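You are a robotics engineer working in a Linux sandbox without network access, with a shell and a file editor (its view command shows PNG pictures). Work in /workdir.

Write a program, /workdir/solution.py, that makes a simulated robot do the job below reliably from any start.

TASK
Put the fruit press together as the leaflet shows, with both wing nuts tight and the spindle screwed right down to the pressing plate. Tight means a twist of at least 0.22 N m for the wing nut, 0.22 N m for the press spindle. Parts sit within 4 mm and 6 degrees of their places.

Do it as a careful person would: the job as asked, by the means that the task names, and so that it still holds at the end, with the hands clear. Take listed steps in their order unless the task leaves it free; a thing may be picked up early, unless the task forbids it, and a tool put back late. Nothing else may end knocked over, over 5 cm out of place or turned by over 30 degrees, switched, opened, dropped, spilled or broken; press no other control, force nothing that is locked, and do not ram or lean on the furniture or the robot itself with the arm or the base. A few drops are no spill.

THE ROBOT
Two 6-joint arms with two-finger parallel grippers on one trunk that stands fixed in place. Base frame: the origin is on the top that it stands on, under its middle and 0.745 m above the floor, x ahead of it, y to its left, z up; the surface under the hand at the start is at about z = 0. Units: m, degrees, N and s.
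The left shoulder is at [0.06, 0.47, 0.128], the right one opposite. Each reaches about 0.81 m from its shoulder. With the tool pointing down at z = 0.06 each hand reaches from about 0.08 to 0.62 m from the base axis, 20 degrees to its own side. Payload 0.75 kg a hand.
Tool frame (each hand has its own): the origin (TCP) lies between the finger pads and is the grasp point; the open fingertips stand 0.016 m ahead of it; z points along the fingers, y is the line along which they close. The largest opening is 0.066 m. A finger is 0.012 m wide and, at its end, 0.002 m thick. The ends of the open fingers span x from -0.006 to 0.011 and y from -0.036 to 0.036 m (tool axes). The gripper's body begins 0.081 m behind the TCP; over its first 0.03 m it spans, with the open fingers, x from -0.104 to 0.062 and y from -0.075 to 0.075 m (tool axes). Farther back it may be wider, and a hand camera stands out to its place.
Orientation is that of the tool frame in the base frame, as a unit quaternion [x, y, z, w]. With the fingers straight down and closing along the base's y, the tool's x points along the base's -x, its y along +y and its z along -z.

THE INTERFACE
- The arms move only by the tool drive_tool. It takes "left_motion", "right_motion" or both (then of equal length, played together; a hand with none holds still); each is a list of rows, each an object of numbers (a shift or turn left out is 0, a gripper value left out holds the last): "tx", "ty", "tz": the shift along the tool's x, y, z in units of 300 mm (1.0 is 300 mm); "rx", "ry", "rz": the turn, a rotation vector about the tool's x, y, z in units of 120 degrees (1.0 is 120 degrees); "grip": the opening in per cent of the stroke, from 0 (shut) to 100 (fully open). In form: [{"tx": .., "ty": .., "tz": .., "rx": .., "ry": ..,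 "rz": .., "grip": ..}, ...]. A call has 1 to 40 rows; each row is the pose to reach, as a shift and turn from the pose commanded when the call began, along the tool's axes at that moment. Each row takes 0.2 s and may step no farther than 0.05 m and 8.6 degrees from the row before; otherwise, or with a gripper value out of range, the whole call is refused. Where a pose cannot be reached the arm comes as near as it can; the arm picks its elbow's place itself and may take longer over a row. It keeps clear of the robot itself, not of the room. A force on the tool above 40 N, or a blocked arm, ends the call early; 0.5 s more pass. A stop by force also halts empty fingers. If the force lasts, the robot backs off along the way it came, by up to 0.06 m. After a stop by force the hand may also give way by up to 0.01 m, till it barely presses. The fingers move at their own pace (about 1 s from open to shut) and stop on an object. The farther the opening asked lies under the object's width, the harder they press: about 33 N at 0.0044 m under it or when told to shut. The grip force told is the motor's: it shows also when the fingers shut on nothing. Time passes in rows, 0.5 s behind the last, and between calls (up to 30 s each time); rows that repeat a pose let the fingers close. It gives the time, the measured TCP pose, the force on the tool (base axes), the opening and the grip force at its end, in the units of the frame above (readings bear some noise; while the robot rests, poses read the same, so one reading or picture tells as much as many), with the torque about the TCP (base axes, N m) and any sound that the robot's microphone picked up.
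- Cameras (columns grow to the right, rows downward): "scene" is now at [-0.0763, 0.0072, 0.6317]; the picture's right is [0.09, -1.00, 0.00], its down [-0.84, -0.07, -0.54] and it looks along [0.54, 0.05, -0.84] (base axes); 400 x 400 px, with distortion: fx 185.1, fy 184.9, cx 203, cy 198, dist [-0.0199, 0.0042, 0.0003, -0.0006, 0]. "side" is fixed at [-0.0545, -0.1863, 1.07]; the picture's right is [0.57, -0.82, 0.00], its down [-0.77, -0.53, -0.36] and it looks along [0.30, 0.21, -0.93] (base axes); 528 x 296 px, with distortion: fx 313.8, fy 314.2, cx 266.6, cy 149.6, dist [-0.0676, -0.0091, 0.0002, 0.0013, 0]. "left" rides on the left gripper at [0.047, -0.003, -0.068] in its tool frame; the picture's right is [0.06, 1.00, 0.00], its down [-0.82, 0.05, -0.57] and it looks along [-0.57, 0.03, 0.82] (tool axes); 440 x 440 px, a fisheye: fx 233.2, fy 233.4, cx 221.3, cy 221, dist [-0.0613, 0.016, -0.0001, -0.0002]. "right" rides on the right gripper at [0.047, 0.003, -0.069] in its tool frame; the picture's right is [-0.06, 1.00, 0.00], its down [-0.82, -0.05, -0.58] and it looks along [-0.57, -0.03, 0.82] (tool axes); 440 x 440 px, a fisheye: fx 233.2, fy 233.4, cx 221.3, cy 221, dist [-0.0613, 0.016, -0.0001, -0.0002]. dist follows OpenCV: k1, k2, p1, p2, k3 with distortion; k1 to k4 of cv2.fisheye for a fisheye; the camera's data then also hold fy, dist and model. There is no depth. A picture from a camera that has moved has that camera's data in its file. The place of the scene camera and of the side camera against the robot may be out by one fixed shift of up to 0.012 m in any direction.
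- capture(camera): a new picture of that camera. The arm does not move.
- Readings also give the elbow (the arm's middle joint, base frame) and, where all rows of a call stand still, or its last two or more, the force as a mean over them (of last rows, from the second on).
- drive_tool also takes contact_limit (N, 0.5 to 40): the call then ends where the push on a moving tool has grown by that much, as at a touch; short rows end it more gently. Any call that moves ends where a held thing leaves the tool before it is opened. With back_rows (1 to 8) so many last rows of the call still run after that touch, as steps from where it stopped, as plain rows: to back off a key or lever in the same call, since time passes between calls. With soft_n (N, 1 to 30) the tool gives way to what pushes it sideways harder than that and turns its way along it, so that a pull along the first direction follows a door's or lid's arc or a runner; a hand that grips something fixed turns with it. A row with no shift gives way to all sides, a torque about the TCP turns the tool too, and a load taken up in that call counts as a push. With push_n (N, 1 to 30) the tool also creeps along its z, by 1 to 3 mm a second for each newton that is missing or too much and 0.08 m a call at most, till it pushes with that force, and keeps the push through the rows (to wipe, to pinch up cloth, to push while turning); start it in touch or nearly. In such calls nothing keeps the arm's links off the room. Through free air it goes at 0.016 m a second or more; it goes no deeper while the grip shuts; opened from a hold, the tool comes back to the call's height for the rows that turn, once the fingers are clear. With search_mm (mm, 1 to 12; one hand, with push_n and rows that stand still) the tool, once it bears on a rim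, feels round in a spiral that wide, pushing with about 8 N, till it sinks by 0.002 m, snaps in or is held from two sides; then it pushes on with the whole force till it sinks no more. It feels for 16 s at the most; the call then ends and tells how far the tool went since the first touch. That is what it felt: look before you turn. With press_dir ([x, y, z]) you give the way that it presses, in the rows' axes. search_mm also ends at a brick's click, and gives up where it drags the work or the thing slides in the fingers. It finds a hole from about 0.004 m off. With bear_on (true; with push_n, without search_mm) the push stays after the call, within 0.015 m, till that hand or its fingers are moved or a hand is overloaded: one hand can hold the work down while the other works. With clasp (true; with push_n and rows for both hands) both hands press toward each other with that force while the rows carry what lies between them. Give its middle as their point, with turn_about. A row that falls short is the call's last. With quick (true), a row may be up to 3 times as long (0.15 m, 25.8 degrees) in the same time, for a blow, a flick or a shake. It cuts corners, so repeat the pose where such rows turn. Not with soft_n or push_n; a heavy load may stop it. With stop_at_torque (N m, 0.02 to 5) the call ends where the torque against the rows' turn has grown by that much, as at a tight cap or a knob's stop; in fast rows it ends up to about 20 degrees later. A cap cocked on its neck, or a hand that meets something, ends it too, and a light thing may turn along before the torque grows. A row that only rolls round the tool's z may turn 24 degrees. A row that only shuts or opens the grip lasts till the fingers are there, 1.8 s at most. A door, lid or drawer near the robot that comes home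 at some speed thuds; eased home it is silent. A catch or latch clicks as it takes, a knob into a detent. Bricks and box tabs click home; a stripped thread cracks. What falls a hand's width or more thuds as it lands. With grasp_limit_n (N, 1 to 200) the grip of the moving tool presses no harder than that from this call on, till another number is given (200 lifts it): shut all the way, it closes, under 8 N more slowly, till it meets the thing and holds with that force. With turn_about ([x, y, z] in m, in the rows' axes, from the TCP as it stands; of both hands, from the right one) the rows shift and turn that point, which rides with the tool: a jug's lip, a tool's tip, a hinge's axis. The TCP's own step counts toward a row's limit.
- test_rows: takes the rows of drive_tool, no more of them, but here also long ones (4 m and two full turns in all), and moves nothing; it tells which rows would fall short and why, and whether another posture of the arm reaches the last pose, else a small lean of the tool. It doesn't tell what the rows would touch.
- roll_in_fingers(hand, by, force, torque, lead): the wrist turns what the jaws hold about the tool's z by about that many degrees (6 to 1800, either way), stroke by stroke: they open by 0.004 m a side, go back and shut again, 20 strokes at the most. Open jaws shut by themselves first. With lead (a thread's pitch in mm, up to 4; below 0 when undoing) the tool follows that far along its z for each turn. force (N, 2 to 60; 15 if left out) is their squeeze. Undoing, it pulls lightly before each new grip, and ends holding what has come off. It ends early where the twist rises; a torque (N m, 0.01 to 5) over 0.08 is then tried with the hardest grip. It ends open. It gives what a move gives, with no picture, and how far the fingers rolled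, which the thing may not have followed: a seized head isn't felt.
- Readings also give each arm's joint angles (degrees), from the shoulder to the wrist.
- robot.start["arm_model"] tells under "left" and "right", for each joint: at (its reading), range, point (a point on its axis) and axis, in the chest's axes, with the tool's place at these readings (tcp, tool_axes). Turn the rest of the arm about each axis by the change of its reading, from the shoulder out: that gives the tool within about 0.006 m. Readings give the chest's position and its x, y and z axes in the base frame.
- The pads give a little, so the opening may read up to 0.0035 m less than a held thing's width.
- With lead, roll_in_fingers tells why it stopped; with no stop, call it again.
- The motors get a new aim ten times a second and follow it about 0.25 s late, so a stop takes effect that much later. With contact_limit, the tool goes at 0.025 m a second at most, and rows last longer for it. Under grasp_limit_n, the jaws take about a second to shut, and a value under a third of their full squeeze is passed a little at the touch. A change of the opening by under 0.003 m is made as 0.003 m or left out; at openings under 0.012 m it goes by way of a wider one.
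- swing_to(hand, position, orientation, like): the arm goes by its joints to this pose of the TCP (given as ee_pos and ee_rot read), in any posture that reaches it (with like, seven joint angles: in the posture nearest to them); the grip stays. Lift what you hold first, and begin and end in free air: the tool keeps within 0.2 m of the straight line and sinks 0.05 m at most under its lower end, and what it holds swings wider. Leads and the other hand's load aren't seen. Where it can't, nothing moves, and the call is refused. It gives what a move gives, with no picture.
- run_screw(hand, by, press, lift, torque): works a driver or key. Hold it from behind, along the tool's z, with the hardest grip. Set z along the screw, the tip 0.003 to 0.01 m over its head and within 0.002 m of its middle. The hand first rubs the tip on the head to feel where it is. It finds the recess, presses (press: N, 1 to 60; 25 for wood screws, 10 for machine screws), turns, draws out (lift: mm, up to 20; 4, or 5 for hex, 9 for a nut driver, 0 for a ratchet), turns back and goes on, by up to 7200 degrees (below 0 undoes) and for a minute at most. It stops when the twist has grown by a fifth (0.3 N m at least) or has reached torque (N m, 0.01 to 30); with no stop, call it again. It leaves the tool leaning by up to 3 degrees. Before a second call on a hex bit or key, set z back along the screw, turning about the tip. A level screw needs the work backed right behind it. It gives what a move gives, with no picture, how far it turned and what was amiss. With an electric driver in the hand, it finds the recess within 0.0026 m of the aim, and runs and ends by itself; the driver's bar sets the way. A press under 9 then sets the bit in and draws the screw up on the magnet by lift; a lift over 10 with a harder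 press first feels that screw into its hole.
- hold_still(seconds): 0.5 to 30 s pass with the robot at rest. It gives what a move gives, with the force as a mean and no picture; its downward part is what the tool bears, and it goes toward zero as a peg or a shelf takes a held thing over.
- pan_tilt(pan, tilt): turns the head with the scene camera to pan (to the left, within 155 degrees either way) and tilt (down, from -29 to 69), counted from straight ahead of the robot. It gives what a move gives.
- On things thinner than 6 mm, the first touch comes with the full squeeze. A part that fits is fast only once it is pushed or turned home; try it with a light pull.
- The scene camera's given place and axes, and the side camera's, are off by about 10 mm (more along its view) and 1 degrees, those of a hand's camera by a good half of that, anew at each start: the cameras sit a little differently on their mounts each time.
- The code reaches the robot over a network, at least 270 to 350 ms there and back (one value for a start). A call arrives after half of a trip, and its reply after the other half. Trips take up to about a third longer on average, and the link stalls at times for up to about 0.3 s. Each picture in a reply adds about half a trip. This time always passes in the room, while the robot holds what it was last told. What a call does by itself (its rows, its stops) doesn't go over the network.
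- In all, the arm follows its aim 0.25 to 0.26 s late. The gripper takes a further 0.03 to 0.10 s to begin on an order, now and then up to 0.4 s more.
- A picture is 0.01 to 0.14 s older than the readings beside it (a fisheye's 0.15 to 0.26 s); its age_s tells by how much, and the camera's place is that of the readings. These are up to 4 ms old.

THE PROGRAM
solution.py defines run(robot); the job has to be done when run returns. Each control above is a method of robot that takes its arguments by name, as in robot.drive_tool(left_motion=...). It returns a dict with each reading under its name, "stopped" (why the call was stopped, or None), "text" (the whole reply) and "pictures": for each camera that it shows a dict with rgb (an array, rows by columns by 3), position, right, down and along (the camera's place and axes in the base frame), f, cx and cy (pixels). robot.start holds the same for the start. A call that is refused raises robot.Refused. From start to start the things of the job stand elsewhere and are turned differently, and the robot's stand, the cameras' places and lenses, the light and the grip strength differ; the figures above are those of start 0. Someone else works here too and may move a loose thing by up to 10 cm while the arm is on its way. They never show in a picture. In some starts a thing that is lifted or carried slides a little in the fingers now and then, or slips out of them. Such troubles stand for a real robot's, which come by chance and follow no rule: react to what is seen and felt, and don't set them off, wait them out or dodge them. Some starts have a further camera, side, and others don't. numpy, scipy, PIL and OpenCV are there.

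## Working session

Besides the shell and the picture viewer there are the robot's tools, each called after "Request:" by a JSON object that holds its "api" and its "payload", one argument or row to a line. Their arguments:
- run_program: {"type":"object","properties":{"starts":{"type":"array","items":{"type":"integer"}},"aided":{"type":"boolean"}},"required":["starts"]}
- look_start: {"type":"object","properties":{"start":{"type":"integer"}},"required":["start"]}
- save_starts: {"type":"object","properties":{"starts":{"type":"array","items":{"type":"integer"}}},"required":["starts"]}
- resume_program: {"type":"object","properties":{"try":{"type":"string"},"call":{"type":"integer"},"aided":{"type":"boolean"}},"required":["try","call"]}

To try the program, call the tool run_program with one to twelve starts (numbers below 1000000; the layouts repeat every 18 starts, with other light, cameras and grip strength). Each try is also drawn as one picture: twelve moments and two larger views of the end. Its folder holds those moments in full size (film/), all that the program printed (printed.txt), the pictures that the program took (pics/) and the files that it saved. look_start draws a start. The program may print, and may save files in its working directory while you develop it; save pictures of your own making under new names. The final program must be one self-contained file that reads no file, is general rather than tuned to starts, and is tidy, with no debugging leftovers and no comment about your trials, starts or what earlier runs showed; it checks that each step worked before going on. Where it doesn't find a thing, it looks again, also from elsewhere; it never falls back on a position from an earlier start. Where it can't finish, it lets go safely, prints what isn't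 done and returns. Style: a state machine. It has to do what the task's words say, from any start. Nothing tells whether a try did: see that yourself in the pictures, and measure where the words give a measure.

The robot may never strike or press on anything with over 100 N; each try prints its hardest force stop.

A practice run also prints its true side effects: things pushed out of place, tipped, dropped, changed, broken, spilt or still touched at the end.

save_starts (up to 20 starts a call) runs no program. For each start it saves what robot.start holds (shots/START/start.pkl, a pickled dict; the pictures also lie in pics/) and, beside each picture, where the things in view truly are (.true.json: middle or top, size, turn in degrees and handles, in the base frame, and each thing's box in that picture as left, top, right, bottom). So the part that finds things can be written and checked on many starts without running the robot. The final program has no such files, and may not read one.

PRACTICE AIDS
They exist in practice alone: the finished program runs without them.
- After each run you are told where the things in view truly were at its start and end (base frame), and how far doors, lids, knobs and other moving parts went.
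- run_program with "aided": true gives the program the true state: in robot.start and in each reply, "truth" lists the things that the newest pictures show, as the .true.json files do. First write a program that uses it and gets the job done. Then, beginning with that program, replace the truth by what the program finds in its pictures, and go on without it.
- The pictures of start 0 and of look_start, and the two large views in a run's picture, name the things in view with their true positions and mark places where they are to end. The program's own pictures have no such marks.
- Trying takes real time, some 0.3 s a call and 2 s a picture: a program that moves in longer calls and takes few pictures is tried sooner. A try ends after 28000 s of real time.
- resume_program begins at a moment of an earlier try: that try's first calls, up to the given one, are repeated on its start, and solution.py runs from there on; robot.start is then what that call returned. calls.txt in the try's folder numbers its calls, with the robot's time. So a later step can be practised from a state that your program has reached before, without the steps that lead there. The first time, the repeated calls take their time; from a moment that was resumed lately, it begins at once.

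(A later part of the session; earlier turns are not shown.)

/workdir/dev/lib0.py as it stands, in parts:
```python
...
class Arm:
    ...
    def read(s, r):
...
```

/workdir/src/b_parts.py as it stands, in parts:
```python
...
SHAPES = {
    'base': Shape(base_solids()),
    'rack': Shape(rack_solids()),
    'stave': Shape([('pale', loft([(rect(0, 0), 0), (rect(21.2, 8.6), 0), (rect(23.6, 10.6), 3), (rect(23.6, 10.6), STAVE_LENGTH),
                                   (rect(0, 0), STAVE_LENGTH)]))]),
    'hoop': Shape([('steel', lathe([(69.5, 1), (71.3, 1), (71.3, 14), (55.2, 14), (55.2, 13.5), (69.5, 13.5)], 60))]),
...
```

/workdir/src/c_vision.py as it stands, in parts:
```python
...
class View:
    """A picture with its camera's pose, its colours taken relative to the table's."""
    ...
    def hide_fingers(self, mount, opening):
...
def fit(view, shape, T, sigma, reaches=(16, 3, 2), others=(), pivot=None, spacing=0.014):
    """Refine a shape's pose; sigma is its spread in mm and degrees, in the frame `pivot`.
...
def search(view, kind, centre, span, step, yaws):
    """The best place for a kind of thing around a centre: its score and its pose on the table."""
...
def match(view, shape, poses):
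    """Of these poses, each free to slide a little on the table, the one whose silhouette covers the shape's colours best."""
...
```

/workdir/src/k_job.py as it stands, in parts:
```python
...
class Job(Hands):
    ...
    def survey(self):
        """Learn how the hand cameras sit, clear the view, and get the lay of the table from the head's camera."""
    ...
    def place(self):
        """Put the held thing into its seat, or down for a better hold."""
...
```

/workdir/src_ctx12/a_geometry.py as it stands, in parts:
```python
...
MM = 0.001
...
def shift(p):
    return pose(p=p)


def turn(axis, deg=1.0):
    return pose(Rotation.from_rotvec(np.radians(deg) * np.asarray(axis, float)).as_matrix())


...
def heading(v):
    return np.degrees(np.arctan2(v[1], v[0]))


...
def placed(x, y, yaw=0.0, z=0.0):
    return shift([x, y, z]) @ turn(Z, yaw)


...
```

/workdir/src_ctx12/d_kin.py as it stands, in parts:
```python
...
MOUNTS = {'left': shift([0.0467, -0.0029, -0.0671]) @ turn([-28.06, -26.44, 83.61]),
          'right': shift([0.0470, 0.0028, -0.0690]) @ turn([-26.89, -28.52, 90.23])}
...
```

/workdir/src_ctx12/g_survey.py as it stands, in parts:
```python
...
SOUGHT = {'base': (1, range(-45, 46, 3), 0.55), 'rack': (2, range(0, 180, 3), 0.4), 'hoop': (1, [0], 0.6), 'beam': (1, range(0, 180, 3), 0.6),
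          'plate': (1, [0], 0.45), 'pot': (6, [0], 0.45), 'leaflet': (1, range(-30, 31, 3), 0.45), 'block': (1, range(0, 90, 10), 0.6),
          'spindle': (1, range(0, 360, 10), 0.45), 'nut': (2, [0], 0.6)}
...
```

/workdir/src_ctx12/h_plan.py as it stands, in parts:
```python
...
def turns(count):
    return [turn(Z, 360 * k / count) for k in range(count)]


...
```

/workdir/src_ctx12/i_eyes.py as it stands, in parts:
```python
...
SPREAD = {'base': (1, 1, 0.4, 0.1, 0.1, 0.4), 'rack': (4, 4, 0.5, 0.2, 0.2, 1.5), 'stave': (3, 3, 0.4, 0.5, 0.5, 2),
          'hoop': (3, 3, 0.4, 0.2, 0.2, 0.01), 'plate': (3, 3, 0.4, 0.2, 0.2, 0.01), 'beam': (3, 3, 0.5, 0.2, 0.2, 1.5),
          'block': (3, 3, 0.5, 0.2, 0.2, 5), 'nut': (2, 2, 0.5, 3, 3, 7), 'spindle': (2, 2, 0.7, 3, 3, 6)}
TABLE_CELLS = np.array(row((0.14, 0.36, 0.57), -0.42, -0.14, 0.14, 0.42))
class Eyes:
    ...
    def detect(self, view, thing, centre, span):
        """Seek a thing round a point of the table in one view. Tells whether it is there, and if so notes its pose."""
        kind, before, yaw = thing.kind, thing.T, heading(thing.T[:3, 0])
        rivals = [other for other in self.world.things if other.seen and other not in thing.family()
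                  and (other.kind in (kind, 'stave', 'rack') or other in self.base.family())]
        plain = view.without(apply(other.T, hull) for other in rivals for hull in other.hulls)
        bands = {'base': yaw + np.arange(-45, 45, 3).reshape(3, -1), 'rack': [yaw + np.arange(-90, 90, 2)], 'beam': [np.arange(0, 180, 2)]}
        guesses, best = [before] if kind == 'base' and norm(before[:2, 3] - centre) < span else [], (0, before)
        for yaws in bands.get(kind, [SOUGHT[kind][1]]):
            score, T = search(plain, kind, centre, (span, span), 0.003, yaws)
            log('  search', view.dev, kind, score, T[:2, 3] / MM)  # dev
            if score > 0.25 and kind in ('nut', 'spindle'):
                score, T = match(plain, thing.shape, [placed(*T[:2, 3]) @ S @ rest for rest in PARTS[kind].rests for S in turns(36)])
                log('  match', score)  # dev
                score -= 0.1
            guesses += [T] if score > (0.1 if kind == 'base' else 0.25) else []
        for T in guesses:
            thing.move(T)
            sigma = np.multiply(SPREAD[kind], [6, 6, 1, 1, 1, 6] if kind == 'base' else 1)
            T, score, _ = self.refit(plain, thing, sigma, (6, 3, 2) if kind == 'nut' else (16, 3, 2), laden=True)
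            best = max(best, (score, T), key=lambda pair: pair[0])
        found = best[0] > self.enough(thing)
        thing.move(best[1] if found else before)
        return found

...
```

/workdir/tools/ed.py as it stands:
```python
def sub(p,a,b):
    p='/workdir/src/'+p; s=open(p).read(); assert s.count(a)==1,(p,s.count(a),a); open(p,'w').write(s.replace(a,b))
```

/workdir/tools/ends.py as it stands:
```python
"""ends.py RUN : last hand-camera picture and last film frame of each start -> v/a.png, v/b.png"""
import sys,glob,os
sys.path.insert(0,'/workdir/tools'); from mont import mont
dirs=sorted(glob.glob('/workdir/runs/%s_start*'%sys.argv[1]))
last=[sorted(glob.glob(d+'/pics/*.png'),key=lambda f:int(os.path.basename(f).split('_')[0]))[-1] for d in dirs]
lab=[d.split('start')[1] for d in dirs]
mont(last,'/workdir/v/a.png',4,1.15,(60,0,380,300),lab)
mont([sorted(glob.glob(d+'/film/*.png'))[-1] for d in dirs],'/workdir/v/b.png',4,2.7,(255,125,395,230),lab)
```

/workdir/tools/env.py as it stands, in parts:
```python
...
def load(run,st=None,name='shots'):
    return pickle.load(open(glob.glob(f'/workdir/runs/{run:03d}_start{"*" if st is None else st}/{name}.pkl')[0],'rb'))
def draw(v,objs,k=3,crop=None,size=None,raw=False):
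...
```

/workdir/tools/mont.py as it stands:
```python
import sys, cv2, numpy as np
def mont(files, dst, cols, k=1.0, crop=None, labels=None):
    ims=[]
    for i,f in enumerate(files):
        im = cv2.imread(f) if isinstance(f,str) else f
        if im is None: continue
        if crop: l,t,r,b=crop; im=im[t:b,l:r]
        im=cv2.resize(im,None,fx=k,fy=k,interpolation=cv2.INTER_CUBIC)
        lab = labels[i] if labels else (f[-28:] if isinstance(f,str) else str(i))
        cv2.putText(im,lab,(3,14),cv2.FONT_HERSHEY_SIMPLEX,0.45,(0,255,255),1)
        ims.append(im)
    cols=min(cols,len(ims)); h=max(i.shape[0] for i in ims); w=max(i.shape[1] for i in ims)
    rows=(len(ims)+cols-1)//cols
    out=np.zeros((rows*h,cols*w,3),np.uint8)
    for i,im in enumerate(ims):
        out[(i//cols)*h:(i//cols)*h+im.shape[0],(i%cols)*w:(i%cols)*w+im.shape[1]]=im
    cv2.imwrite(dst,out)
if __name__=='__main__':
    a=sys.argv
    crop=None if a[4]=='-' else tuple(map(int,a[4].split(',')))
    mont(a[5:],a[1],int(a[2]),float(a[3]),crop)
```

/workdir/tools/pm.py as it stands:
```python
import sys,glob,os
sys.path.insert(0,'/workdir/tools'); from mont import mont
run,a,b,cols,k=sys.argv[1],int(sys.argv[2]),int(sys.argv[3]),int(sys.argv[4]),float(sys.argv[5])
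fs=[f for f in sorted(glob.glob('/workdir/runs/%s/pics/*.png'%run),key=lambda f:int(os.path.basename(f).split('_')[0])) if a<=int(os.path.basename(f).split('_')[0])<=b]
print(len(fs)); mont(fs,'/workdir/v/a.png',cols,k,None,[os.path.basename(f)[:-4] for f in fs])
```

View /workdir/v/a.png

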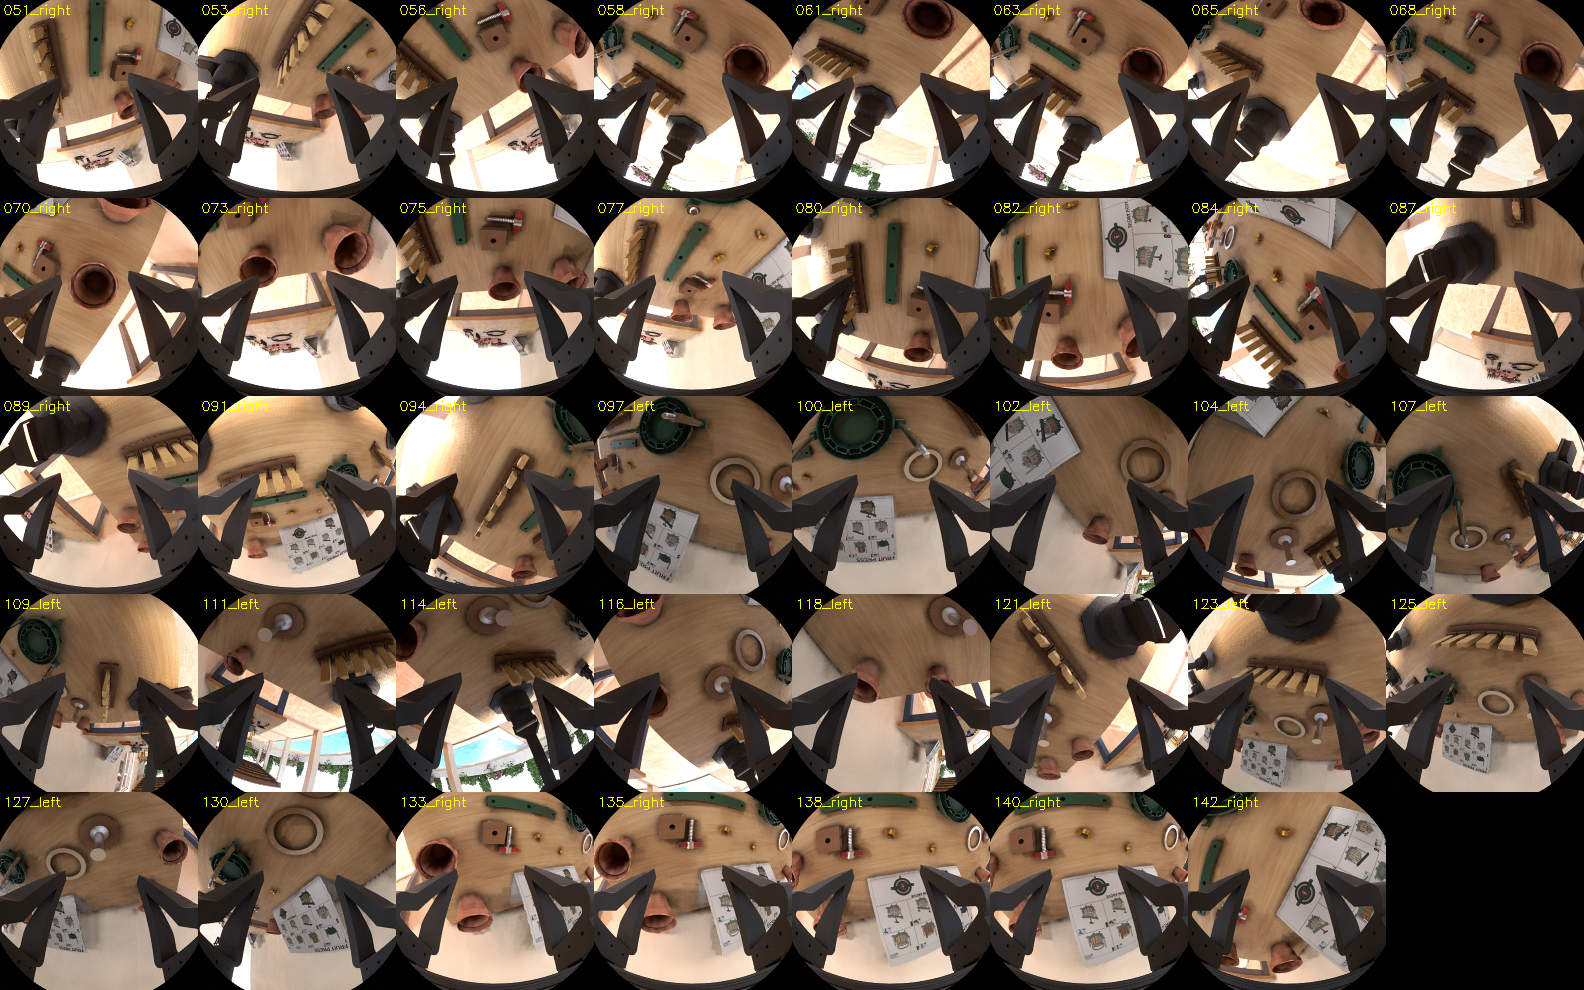

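```bash
cd /workdir && cat tools/env.py; cat runs/023_start126/pics/056_right.json; cat > tools/pic.py <<'EOF'
"""Load pictures of a final-build run (no calibration): pic(run,'056_right')."""
exec(open('/workdir/tools/env.py').read())
import json
def pic(run,name):
    d=json.load(open(f'/workdir/runs/{run}/pics/{name}.json')); d['rgb']=cv2.imread(f'/workdir/runs/{run}/pics/{name}.png')[...,::-1].copy(); return d
def hand_view(run,name,opening=.066):
    p=pic(run,name); v=View(p); v.hide_fingers(MOUNTS[name.split('_')[1]],opening); v.dev=0; return v
EOF
cat > /tmp/t.py <<'EOF'
exec(open('/workdir/tools/pic.py').read())
run='023_start126'
found=survey(View(pic(run,'014_scene')))
for k,T,s in found: print(k,(T[:2,3]/MM).round(),round(s,2))
b=[T for k,T,s in found if k=='block'][0]
for n in ('056_right','058_right','061_right','075_right','080_right','133_right','135_right'):
    v=hand_view(run,n)
    s,T=search(v,'block',b[:2,3],(.15,.15),.003,SOUGHT['block'][1])
    U,sc,c=fit(v,SHAPES['block'],T,SPREAD['block'],pivot=shift(T[:3,3]+.017*Z),spacing=.011)
    s2,T2=search(v,'block',b[:2,3],(.03,.03),.003,SOUGHT['block'][1])
    U2,sc2,c2=fit(v,SHAPES['block'],T2,SPREAD['block'],pivot=shift(T2[:3,3]+.017*Z),spacing=.011)
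    print(n,'wide %.2f'%s,(T[:2,3]/MM).round(),'fit %.2f n%d'%(sc,c),'| near %.2f'%s2,(T2[:2,3]/MM).round(),'fit %.2f n%d'%(sc2,c2))
EOF
python /tmp/t.py; grep -h "LOCATED block" -B3 runs/022_start*/log.txt | grep -E "block" | cut -c1-90 | head -50
```

```text
import sys,os,time,pickle,glob
os.environ['OMP_NUM_THREADS']='1'; os.environ['OPENBLAS_NUM_THREADS']='1'
sys.path.insert(0,'/workdir/tools')
from mont import mont
for _f in sorted(glob.glob('/workdir/src/[a-z]_*.py')): exec(compile(open(_f).read(),_f,'exec'))
np.set_printoptions(precision=2,suppress=True,linewidth=200)
def load(run,st=None,name='shots'):
    return pickle.load(open(glob.glob(f'/workdir/runs/{run:03d}_start{"*" if st is None else st}/{name}.pkl')[0],'rb'))
def draw(v,objs,k=3,crop=None,size=None,raw=False):
    im=np.uint8(np.clip(255*np.clip(v.img*[1,.85,.7]*.62,0,9)**.7,0,255))[...,::-1]; im=cv2.resize(im,None,fx=k,fy=k,interpolation=cv2.INTER_CUBIC); U=[]
    for m,T in objs:
        E=outline(m,v,inv(v.T)@T,spacing=.03/k); u=v.see(apply(T,E['P'])); ok=sample(v.valid,u)>.5; U.append(u[ok])
        for p,sl in zip((u[ok]+.5)*k-.5,E['rim'][ok]):
            if not raw: cv2.circle(im,tuple(int(a*8) for a in p),7,(0,0,255) if sl else (255,128,0),-1,cv2.LINE_AA,3)
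    if size:
        c=(U[0].min(0)+U[0].max(0))/2 if len(U[0]) else (220,150); l,t=np.clip(np.array(c)-np.array(size)/2,0,np.array(v.img.shape[1::-1])-size); crop=(l,t,l+size[0],t+size[1])
    if crop: l,t,r,b=crop; im=im[int(t*k):int(t*k)+int((b-t)*k),int(l*k):int(l*k)+int((r-l)*k)]
    return im
def ray(v,uv):
    from scipy.optimize import least_squares
    r=least_squares(lambda x:v.project(np.r_[x,1])-uv,[0,0]).x; return v.T[:3,:3]@unit(np.r_[r,1])
def on_z(v,uv,z):
    d=ray(v,uv); return v.T[:3,3]+d*(z-v.T[2,3])/d[2]
exec(open('/workdir/dev/devhead.py').read())
def cp(run,st,name):
    import types; m=types.ModuleType('solution'); m.__dict__.update(globals())
    class U(pickle.Unpickler):
        def find_class(s,mod,n): return Job if n=='Exp' else globals()[n] if n in globals() and mod.split('.')[0] not in ('numpy','builtins','collections') else super().find_class(mod,n)
    return U(open(f'/workdir/runs/{run:03d}_start{st}/cp_{name}.pkl','rb')).load()
{"position": [0.3994, -0.241, 0.2704], "right": [0.82, -0.5034, 0.2724], "down": [-0.5331, -0.4985, 0.6836], "along": [-0.2083, -0.7057, -0.6771], "f": 233.2, "cx": 221.3, "cy": 221.0, "fy": 233.4, "dist": [-0.0613, 0.016, -0.0001, -0.0002], "model": "fisheye", "age_s": 0.226}base [324.  60.] 0.83
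rack [ 232. -260.] 0.68
rack [224. 360.] 0.46
hoop [472. 276.] 0.94
beam [ 364. -208.] 0.96
plate [420. 428.] 0.8
pot [ 712. -428.] 0.83
pot [752. 552.] 0.8
pot [ 472. -488.] 0.66
pot [520. 620.] 0.61
leaflet [612. -28.] 0.87
block [ 440. -320.] 0.94
spindle [ 468. -268.] 0.81
nut [ 468. -152.] 0.98
nut [ 464. -164.] 0.6
056_right wide 0.87 [ 437. -302.] fit 0.30 n74 | near 0.87 [ 437. -302.] fit 0.30 n74
058_right wide 0.92 [ 449. -308.] fit 0.30 n66 | near 0.92 [ 449. -308.] fit 0.30 n66
061_right wide 0.60 [ 431. -308.] fit 0.60 n38 | near 0.60 [ 431. -308.] fit 0.60 n38
075_right wide 0.84 [ 437. -317.] fit 0.22 n68 | near 0.84 [ 437. -317.] fit 0.22 n68
080_right wide 0.87 [ 428. -314.] fit 0.53 n58 | near 0.87 [ 428. -314.] fit 0.53 n58
133_right wide 1.00 [ 440. -326.] fit 0.26 n65 | near 1.00 [ 440. -326.] fit 0.26 n65
135_right wide 0.99 [ 446. -326.] fit 0.19 n66 | near 0.99 [ 446. -326.] fit 0.19 n66
  search 14 block 0.71 [ 446.73 -401.22]
  fit 14 block 0.59 n67 [ -7.24 -10.55   0.05] [ 0.01 -0.01  1.  ]
LOCATED block [ 439.49 -411.76   17.05] yaw 1 moved 8.7
  search 16 block 0.897 [ 439.05 -404.  ]
  fit 16 block 0.54 n67 [-1.92 -9.29 -0.07] [0.01 0.   0.14]
LOCATED block [ 437.13 -413.29   16.93] yaw 0 moved 16.1
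  search 14 block 0.969 [ 492.79 -375.73]
  fit 14 block 0.66 n76 [-6.13 -3.27 -0.01] [ 0.    0.01 -5.98]
LOCATED block [ 486.65 -379.     16.99] yaw 64 moved 12.3
  fit 18 block 0.58 n73 [-6.17  3.4  -0.05] [ 0.    0.01 10.31]
  search 19 block 0.848 [ 446.83 -308.6 ]
  fit 19 block 0.49 n75 [-5.27  0.2  -0.11] [-0.01 -0.01  0.98]
LOCATED block [ 441.56 -308.4    16.89] yaw 1 moved 7.2
  search 13 block 0.947 [ 449.21 -441.78]
  fit 13 block 0.60 n68 [ 4.54  4.78 -0.04] [-0.    0.    2.05]
LOCATED block [ 453.75 -437.     16.96] yaw 12 moved 12.7
  search 14 block 0.754 [ 471.35 -375.59]
  fit 14 block 0.45 n73 [ 0.11 -7.03  0.07] [ 0.01  0.01 -2.09]
LOCATED block [ 471.46 -382.62   17.07] yaw 8 moved 6.2
  search 15 block 0.946 [ 445.28 -397.73]
  fit 15 block 0.62 n74 [-7.32 -9.18  0.09] [0.   0.   0.11]
LOCATED block [ 437.97 -406.91   17.09] yaw 0 moved 7.5
  search 14 block 0.933 [ 448.49 -398.46]
  fit 14 block 0.57 n75 [-3.89 -7.32  0.12] [0.   0.02 0.01]
LOCATED block [ 444.6  -405.78   17.12] yaw 0 moved 7.6
  fit 14 block 0.39 n75 [ 1.76 -0.34 -0.01] [ 0.01 -0.   -6.6 ]
  search 15 block 0.921 [ 429.97 -356.11]
  fit 15 block 0.60 n66 [-3.37 -2.54 -0.07] [  0.    -0.   -15.02]
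LOCATED block [ 426.6  -358.65   16.93] yaw -15 moved 3.7
  search 17 block 1.0 [ 451.19 -311.78]
  fit 17 block 0.57 n67 [-3.33  3.24 -0.  ] [ 0.   -0.   -8.07]
LOCATED block [ 447.86 -308.54   17.  ] yaw 2 moved 12.2
  fit 21 block 0.67 n80 [-9.1  -2.65  0.07] [-0.01 -0.01 -8.33]
  search 22 block 0.901 [ 458.9  -305.65]
  fit 22 block 0.59 n75 [-12.45  -1.42   0.09] [ 0.01 -0.01  8.81]
LOCATED block [ 446.45 -307.08   17.09] yaw 89 moved 12.1
  fit 20 block 0.49 n75 [2.35 7.   0.05] [-0.   -0.   -8.36]
  search 21 block 0.967 [ 452.35 -362.  ]
  fit 21 block 0.49 n65 [-10.42   2.66   0.06] [ 0.   -0.01  0.03]
LOCATED block [ 441.93 -359.34   17.06] yaw 0 moved 9.6
```

```bash
cd /workdir && cat > /tmp/t.py <<'EOF'
exec(open('/workdir/tools/pic.py').read())
run='023_start126'; ims=[]; labs=[]
for n in ('056_right','058_right','075_right','133_right','135_right'):
    v=hand_view(run,n)
    s,T=search(v,'block',(.44,-.32),(.15,.15),.003,SOUGHT['block'][1])
    U,sc,c=fit(v,SHAPES['block'],T,SPREAD['block'],pivot=shift(T[:3,3]+.017*Z),spacing=.011)
    ims.append(draw(v,[(SHAPES['block'],U)],3,size=(100,100))); labs.append('%s %.2f yaw %.0f'%(n,sc,heading(U[:3,0])))
for n in ('056_right','058_right','075_right','133_right','135_right'):
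    v=hand_view(run,n)
    s,T=search(v,'block',(.44,-.32),(.15,.15),.003,SOUGHT['block'][1])
    F=[fit(v,SHAPES['block'],T@turn(Z,y),(6,6,.5,.2,.2,8),pivot=shift(T[:3,3]+.017*Z),spacing=.011) for y in (0,22,45,67)]
    U,sc,c=max(F,key=lambda f:f[1]); print(n,[round(f[1],2) for f in F],(U[:2,3]-T[:2,3])/MM,heading(T[:3,0]),heading(U[:3,0]))
    ims.append(draw(v,[(SHAPES['block'],U)],3,size=(100,100))); labs.append('%s %.2f yaw %.0f'%(n,sc,heading(U[:3,0])))
mont(ims,'/workdir/v/a.png',5,1,None,labs)
EOF
python /tmp/t.py
```

```text
056_right [np.float64(0.31), np.float64(0.31), np.float64(0.26), np.float64(0.28)] [0.02 5.98] 70.0 71.8415635795083
058_right [np.float64(0.35), np.float64(0.31), np.float64(0.61), np.float64(0.61)] [-9.33 -1.28] 19.999999999999996 81.81623515127255
075_right [np.float64(0.51), np.float64(0.5), np.float64(0.25), np.float64(0.17)] [-9.2  -1.86] 70.0 80.7935533767942
133_right [np.float64(0.3), np.float64(0.58), np.float64(0.58), np.float64(0.32)] [-8.46  0.84] 50.00000000000001 80.340773815808
135_right [np.float64(0.26), np.float64(0.55), np.float64(0.23), np.float64(0.23)] [-14.23   0.  ] 59.99999999999999 82.25768537960427
```

View /workdir/v/a.png

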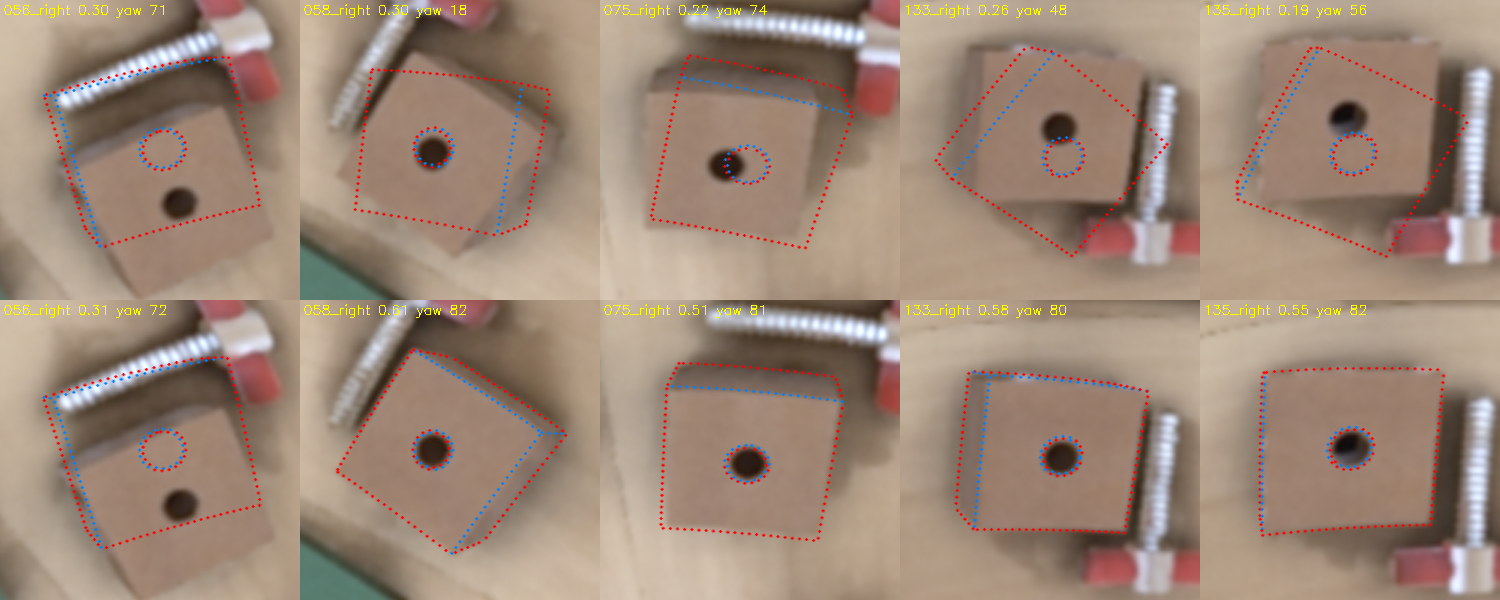

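```bash
cd /workdir && cat > /tmp/t.py <<'EOF'
exec(open('/workdir/tools/pic.py').read())
cases=[(n,hand_view('023_start126',n),np.array([.44,-.32])) for n in ('056_right','058_right','075_right','133_right','135_right')]
for d in sorted(glob.glob('/workdir/runs/02[02]_start*')):
    S=pickle.load(open(d+'/shots.pkl','rb'))
    for i,s in enumerate(S[:40]):
        for f in s['fits']:
            if f['kind']=='block':
                v=View(s['pic'],s['T']@s['mount']); v.hide_fingers(s['fv'],s['open']); cases.append((d[-12:]+':%d'%i,v,f['T0'][:2,3]))
B=SHAPES['block']; R=[]
for n,v,c in cases:
    s,T=search(v,'block',c,(.1,.1),.003,SOUGHT['block'][1])
    f=lambda T,sig:fit(v,B,T,sig,pivot=shift(T[:3,3]+.017*Z),spacing=.011)[1]
    a=f(T,SPREAD['block'])
    ms,M=match(v,B,[placed(*T[:2,3],y) for y in range(0,90,10)]); b=f(M,(5,5,.5,.2,.2,8))
    c_=max(f(T@turn(Z,y),(8,8,.5,.2,.2,8)) for y in range(0,90,15))
    d_=max(f(M@turn(Z,y),(6,6,.5,.2,.2,8)) for y in range(0,90,15))
    print(n,'old %.2f match %.2f (%.2f) multi %.2f both %.2f'%(a,b,ms,c_,d_)); R.append((a,b,c_,d_))
print((np.array(R)>.42).mean(0))
EOF
python /tmp/t.py
```

```text
056_right old 0.30 match 0.31 (0.49) multi 0.36 both 0.44
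058_right old 0.30 match 0.60 (0.62) multi 0.62 both 0.62
075_right old 0.22 match 0.31 (0.48) multi 0.50 both 0.31
133_right old 0.26 match 0.58 (0.83) multi 0.58 both 0.58
135_right old 0.19 match 0.56 (0.77) multi 0.57 both 0.56
/020_start48:16 old 0.63 match 0.64 (0.77) multi 0.64 both 0.64
/020_start49:13 old 0.25 match 0.51 (0.76) multi 0.51 both 0.51
/020_start49:14 old 0.52 match 0.54 (0.77) multi 0.55 both 0.54
/020_start50:14 old 0.44 match 0.64 (0.72) multi 0.64 both 0.64
/020_start50:15 old 0.62 match 0.62 (0.48) multi 0.62 both 0.63
/020_start51:14 old 0.56 match 0.56 (0.84) multi 0.56 both 0.56
/020_start52:16 old 0.64 match 0.63 (0.83) multi 0.63 both 0.63
/020_start53:17 old 0.58 match 0.58 (0.80) multi 0.58 both 0.58
/020_start54:14 old 0.31 match 0.28 (0.15) multi 0.30 both 0.32
/020_start54:15 old 0.40 match 0.62 (0.77) multi 0.62 both 0.62
/020_start54:16 old 0.40 match 0.42 (0.57) multi 0.43 both 0.42
/020_start54:17 old 0.35 match 0.35 (0.54) multi 0.39 both 0.43
/020_start54:18 old 0.63 match 0.64 (0.20) multi 0.64 both 0.64
/020_start54:19 old 0.64 match 0.63 (0.59) multi 0.64 both 0.64
/020_start55:14 old 0.54 match 0.55 (0.79) multi 0.54 both 0.55
/020_start56:17 old 0.51 match 0.52 (0.77) multi 0.53 both 0.53
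/020_start57:14 old 0.53 match 0.55 (0.79) multi 0.54 both 0.55
/020_start58:14 old 0.24 match 0.40 (0.28) multi 0.29 both 0.40
/020_start58:15 old 0.62 match 0.63 (0.66) multi 0.63 both 0.63
/020_start59:14 old 0.25 match 0.37 (0.24) multi 0.34 both 0.40
/020_start59:15 old 0.55 match 0.55 (0.74) multi 0.55 both 0.55
022_start112:14 old 0.58 match 0.59 (0.17) multi 0.59 both 0.59
022_start113:16 old 0.54 match 0.55 (0.67) multi 0.55 both 0.55
022_start114:14 old 0.66 match 0.67 (0.69) multi 0.67 both 0.67
022_start115:14 old 0.50 match 0.52 (0.70) multi 0.53 both 0.53
022_start115:15 old 0.15 match 0.52 (0.76) multi 0.52 both 0.52
022_start115:16 old 0.23 match 0.63 (0.41) multi 0.65 both 0.66
022_start115:17 old 0.26 match 0.32 (0.29) multi 0.34 both 0.34
022_start115:18 old 0.58 match 0.58 (0.39) multi 0.59 both 0.59
022_start115:19 old 0.49 match 0.49 (0.50) multi 0.49 both 0.48
022_start116:13 old 0.60 match 0.60 (0.83) multi 0.60 both 0.60
022_start117:14 old 0.46 match 0.52 (0.35) multi 0.45 both 0.52
022_start118:15 old 0.62 match 0.63 (0.70) multi 0.63 both 0.63
022_start119:14 old 0.57 match 0.58 (0.67) multi 0.58 both 0.58
022_start120:14 old 0.39 match 0.63 (0.57) multi 0.63 both 0.63
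022_start120:15 old 0.59 match 0.62 (0.72) multi 0.61 both 0.62
022_start121:17 old 0.58 match 0.59 (0.81) multi 0.59 both 0.58
022_start122:14 old 0.41 match 0.55 (0.71) multi 0.56 both 0.55
022_start122:15 old 0.26 match 0.57 (0.75) multi 0.57 both 0.57
022_start122:16 old 0.30 match 0.62 (0.38) multi 0.62 both 0.62
022_start122:17 old 0.30 match 0.35 (0.24) multi 0.43 both 0.36
022_start122:18 old 0.37 match 0.36 (0.08) multi 0.43 both 0.45
022_start122:19 old 0.66 match 0.67 (0.66) multi 0.67 both 0.67
022_start122:20 old 0.40 match 0.36 (-0.07) multi 0.44 both 0.41
022_start122:21 old 0.67 match 0.69 (0.70) multi 0.69 both 0.69
022_start122:22 old 0.57 match 0.59 (0.65) multi 0.59 both 0.59
022_start123:14 old 0.20 match 0.49 (0.79) multi 0.49 both 0.49
022_start123:15 old 0.24 match 0.54 (0.51) multi 0.53 both 0.54
022_start123:16 old 0.49 match 0.53 (0.65) multi 0.53 both 0.54
022_start123:17 old 0.30 match 0.49 (0.61) multi 0.50 both 0.51
022_start123:18 old 0.54 match 0.53 (0.83) multi 0.53 both 0.53
022_start123:19 old 0.33 match 0.47 (0.76) multi 0.47 both 0.47
022_start123:20 old 0.49 match 0.50 (0.52) multi 0.50 both 0.50
022_start123:21 old 0.49 match 0.51 (0.67) multi 0.51 both 0.51
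[0.56 0.83 0.9  0.88]
```

```bash
cd /workdir && cat > /tmp/e3.py <<'EOF'
import sys; sys.path.insert(0,'/workdir/tools')
from ed import sub
sub('i_eyes.py',"'block': (3, 3, 0.5, 0.2, 0.2, 5)","'block': (8, 8, 0.5, 0.2, 0.2, 8)")
sub('i_eyes.py',"""            guesses += [T] if score > (0.1 if kind == 'base' else 0.25) else []
""","""            if score > (0.1 if kind == 'base' else 0.25):
                guesses += [T @ S for S in turns(24)[:6 if kind == 'block' else 1]]
""")
EOF
python /tmp/e3.py
ls runs/023_start124/pics/*.png | sed 's/.*\///; s/.png//' | sed -n 45,140p | tr '\n' ' '; python tools/pm.py 023_start124 215 335 8 0.45
```

```text
126_left 129_left 137_left 139_left 147_left 152_left 155_left 163_left 165_left 170_left 176_left 178_left 186_left 188_left 192_left 198_left 200_left 208_left 210_left 217_left 222_left 224_left 233_left 235_left 243_left 248_left 251_right 259_right 261_right 267_right 272_right 274_right 282_right 284_right 288_right 290_right 293_right 295_right 304_right 309_right 311_right 314_right 316_right 318_right 320_right 322_right 324_right 326_right 329_right 331_right 333_right 335_right 337_right 339_right 341_right 344_right 351_right 353_right 360_right 366_right 368_right 375_right 377_right 384_right 389_right 391_right 399_right 401_right 405_right 411_right 413_right 420_right 422_right 426_right 432_right 434_right 436_right 438_right 440_right 442_right 444_right 446_right 456_right 458_right 463_right 468_right 470_right 478_right 480_right 487_right 492_right 495_left 502_left 504_left 510_left 515_left 33
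```

View /workdir/v/a.png

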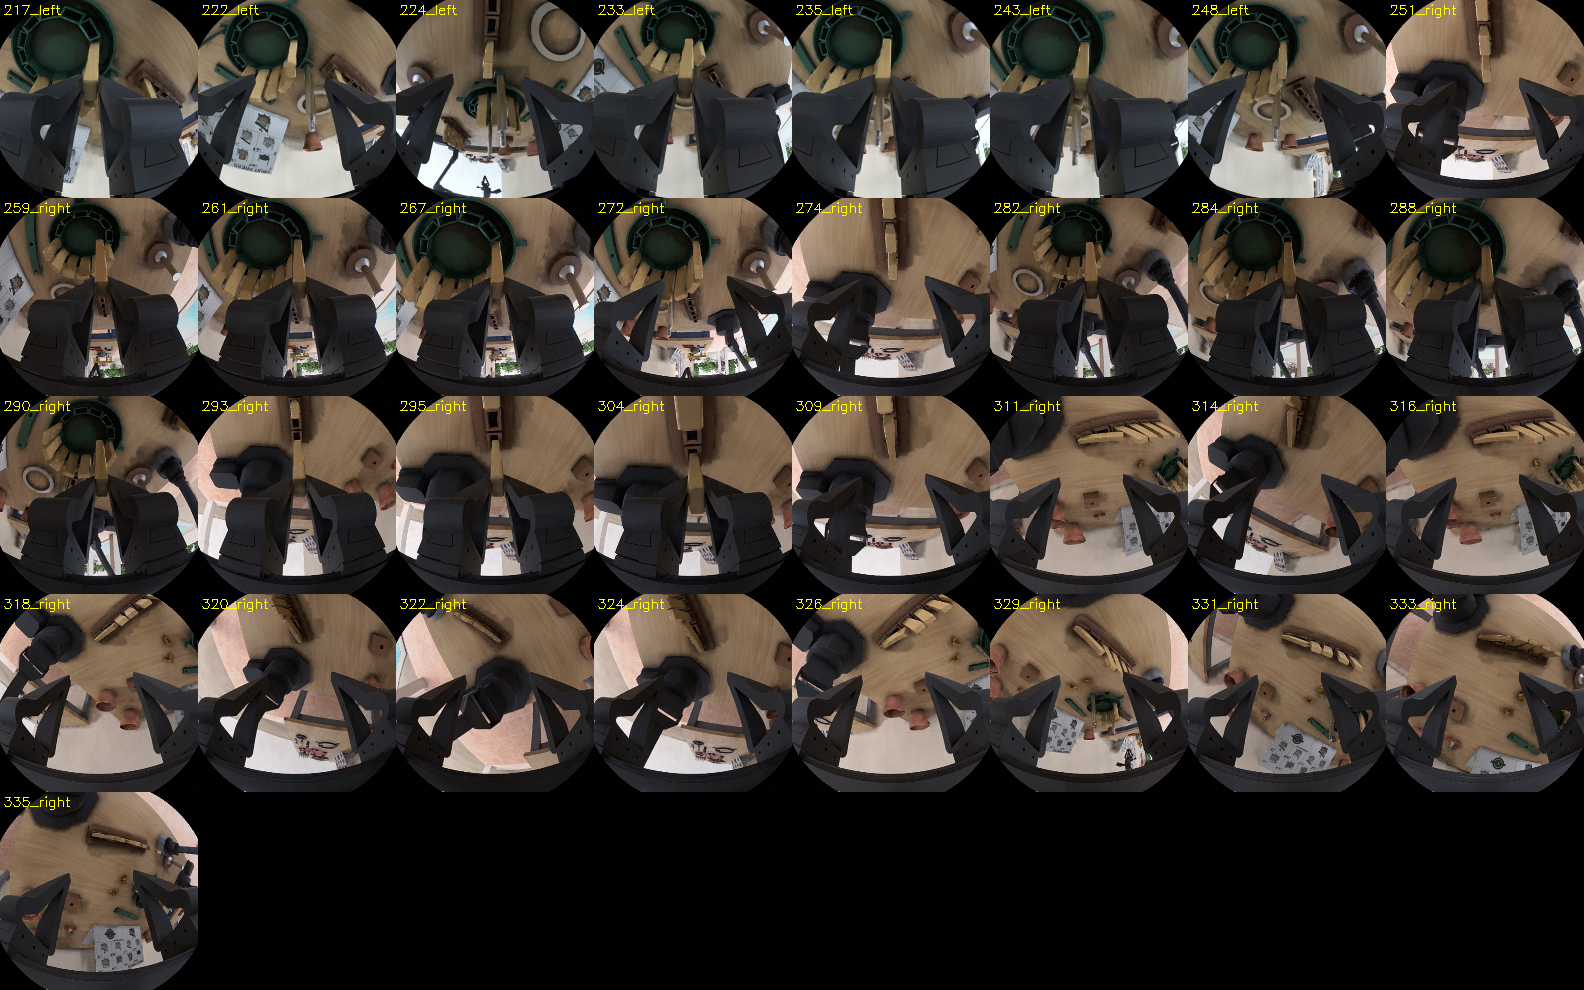

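```bash
cd /workdir && awk '$2>1080 && $2<1330' runs/023_start135/calls.txt | awk '{printf "%s:%s:%s ", $1,$2,substr($3,1,1)}'; echo; ls runs/023_start135/pics/*.png | sed 's/.*\///; s/.png//' | tail -95 | tr '\n' ' '
```

```text
551:1084.2:s 552:1084.6:s 553:1086.0:s 554:1087.5:s 555:1089.4:s 556:1090.7:s 557:1091.8:s 558:1093.7:s 559:1095.3:s 560:1095.7:s 561:1103.3:s 562:1103.7:s 563:1105.5:s 564:1107.5:s 565:1107.9:s 566:1109.8:s 567:1111.0:s 568:1112.3:s 569:1114.2:s 570:1116.8:s 571:1117.2:s 572:1120.1:s 573:1120.4:s 574:1123.4:s 575:1123.7:s 576:1126.7:s 577:1127.1:s 578:1130.1:s 579:1130.5:s 580:1133.2:s 581:1133.5:s 582:1136.8:s 583:1137.2:s 584:1145.2:s 585:1145.7:s 586:1148.7:s 587:1149.0:s 588:1152.2:s 589:1152.5:s 590:1162.4:s 591:1162.8:s 592:1164.2:s 593:1165.8:s 594:1167.7:s 595:1169.5:s 596:1171.2:s 597:1171.5:s 598:1179.4:s 599:1179.8:s 600:1181.8:s 601:1185.6:s 602:1189.8:s 603:1190.3:s 604:1195.7:s 605:1199.4:s 606:1199.8:s 607:1201.6:s 608:1203.1:s 609:1203.5:s 610:1204.9:s 611:1206.2:s 612:1208.3:s 613:1209.6:s 614:1209.9:s 615:1212.5:s 616:1212.9:s 617:1215.1:s 618:1218.8:s 619:1219.2:s 620:1220.6:s 621:1221.9:s 622:1224.0:s 623:1231.3:s 624:1232.9:s 625:1236.4:s 626:1236.8:s 627:1239.0:s 628:1247.5:s 629:1249.3:s 630:1252.8:s 631:1253.2:s 632:1255.4:s 633:1264.3:s 634:1265.4:s 635:1268.9:s 636:1269.3:s 637:1270.8:s 638:1272.3:s 639:1281.2:s 640:1282.8:s 641:1286.3:s 642:1286.7:s 643:1288.9:s 644:1297.8:s 645:1299.5:s 646:1303.0:s 647:1303.4:s 648:1305.2:s 649:1314.0:s 650:1315.6:s 651:1319.1:s 652:1319.5:s 653:1321.7:s 654:1329.8:s 
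397_left 403_left 405_left 411_left 413_left 425_left 430_left 433_right 441_right 444_right 450_right 455_right 457_right 465_right 468_right 474_right 479_right 482_left 485_left 491_left 496_left 502_left 508_left 513_left 518_left 524_left 529_left 535_left 541_left 546_left 552_left 559_left 581_left 585_right 595_right 597_right 603_right 605_right 607_right 615_right 617_right 620_right 627_right 629_right 631_right 633_right 635_right 637_right 639_right 641_right 643_right 645_right 647_right 654_right 656_right 660_left 663_right 666_right 671_right 673_right 676_right 684_right 689_right 694_right 700_right 706_right 711_right 716_right 723_right 731_right 736_right 742_right 749_right 756_right 776_right 779_right 787_right 789_right 796_right 801_right 804_right 807_right 812_right 817_right 822_right 827_right 833_right 838_right 843_right 848_right 854_right 860_right 866_right 873_right 894_right 
```

```bash
cd /workdir && python tools/pm.py 023_start135 581 684 7 0.52
```

```text
30
```

View /workdir/v/a.png

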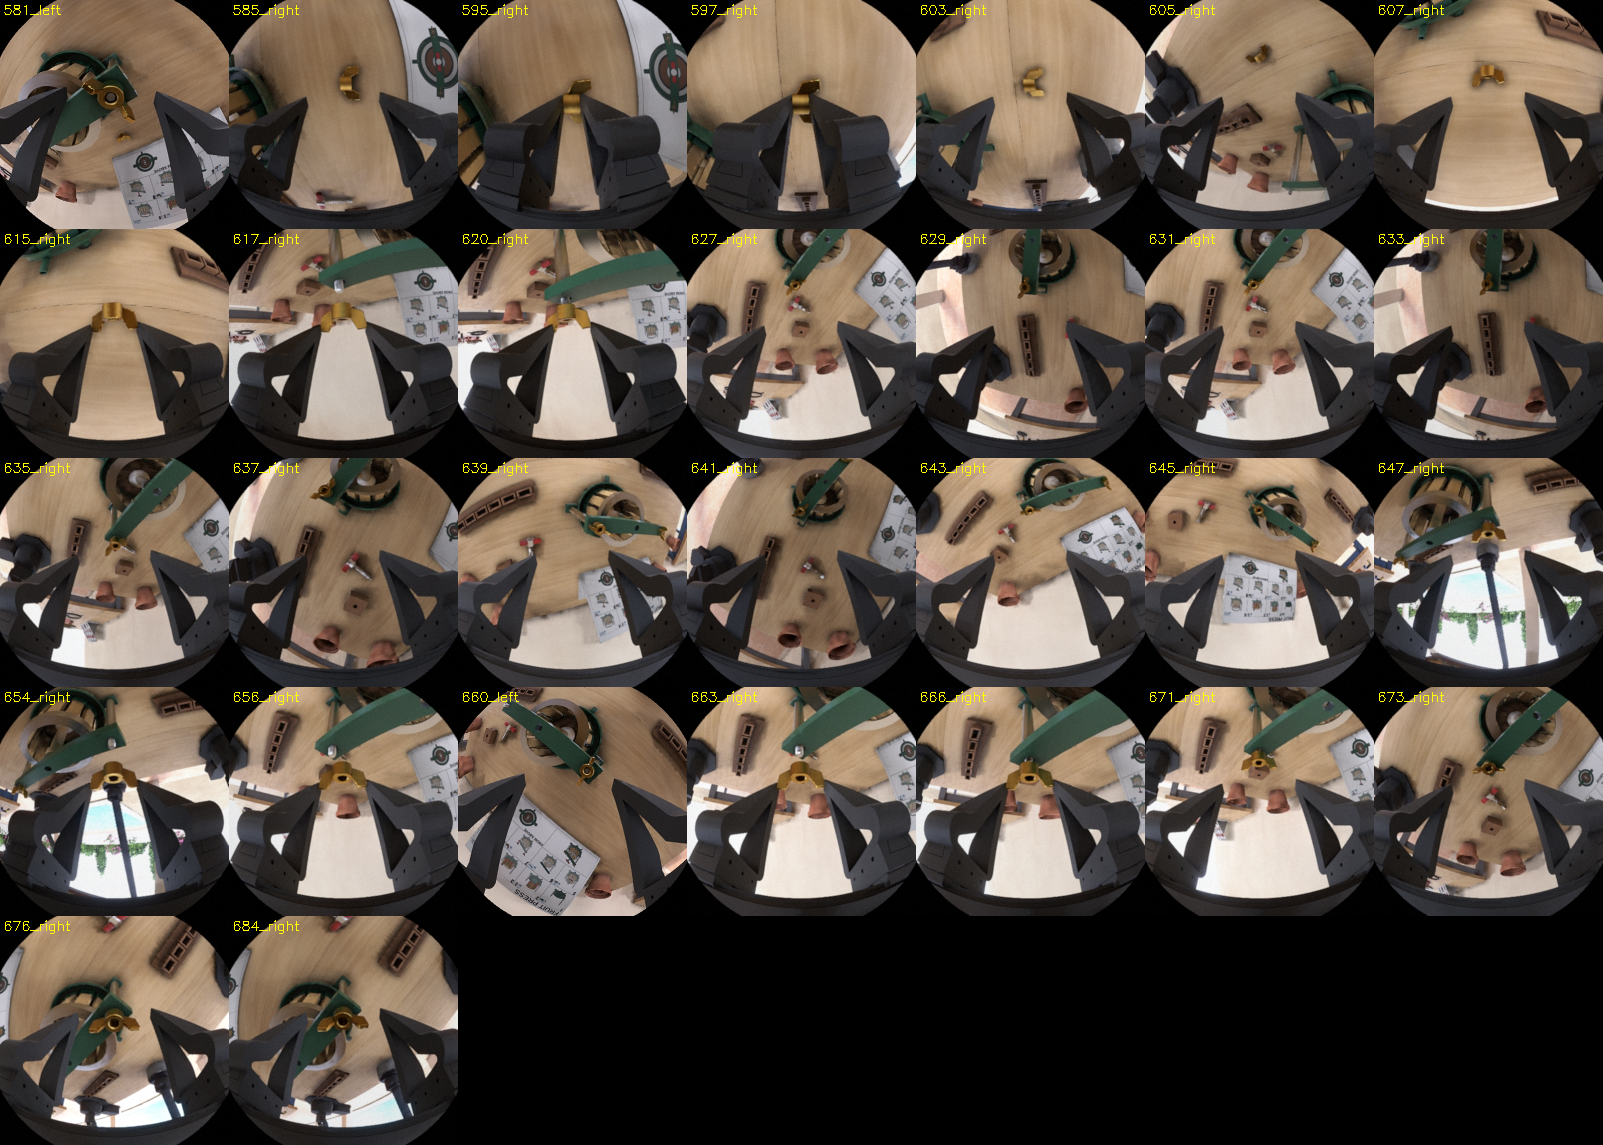

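```bash
cd /workdir && cat > tools/cl.py <<'EOF'
"""cl.py run a b : calls between the pictures numbered a and b, with the camera's place."""
import sys,glob,os,json
run,a,b=sys.argv[1],int(sys.argv[2]),int(sys.argv[3]); d='/workdir/runs/'+run
P=[f for f in sorted(glob.glob(d+'/pics/*.json'),key=lambda f:int(os.path.basename(f).split('_')[0])) if not os.path.basename(f).startswith('000')]
k=0; cur=0; t0=0
for l in open(d+'/calls.txt'):
    n,t,_,name=l.split()[:4]; extra=''
    if name=='capture': f=P[k]; k+=1; cur=int(os.path.basename(f).split('_')[0]); extra=os.path.basename(f)[:-5]+' '+str(json.load(open(f))['position'])
    if a<=cur<=b: print(n,t,'+%.1f'%(float(t)-t0),name,extra)
    t0=float(t)
EOF
python tools/cl.py 023_start135 615 627; cat > /tmp/t.py <<'EOF'
exec(open('/workdir/tools/pic.py').read())
ims=[];labs=[]
for n in ('617_right','620_right','627_right','656_right','663_right','666_right'):
    im=cv2.imread('/workdir/runs/023_start135/pics/%s.png'%n)[60:230,130:310]; ims.append(im); labs.append(n)
mont(ims,'/workdir/v/a.png',3,2.6,None,labs)
EOF
python /tmp/t.py
```

```text
560 1095.7 +0.4 capture 615_right [0.1174, -0.1466, 0.1327]
561 1103.3 +7.6 drive_tool 
562 1103.7 +0.4 capture 617_right [0.2462, -0.1011, 0.2214]
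563 1105.5 +1.8 drive_tool 
564 1107.5 +2.0 drive_tool 
565 1107.9 +0.4 capture 620_right [0.2459, -0.0928, 0.2028]
566 1109.8 +1.9 drive_tool 
567 1111.0 +1.2 swing_to 
568 1112.3 +1.3 drive_tool 
569 1114.2 +1.9 drive_tool 
570 1116.8 +2.6 drive_tool 
571 1117.2 +0.4 capture 627_right [0.2569, -0.1027, 0.3646]
572 1120.1 +2.9 drive_tool 
```

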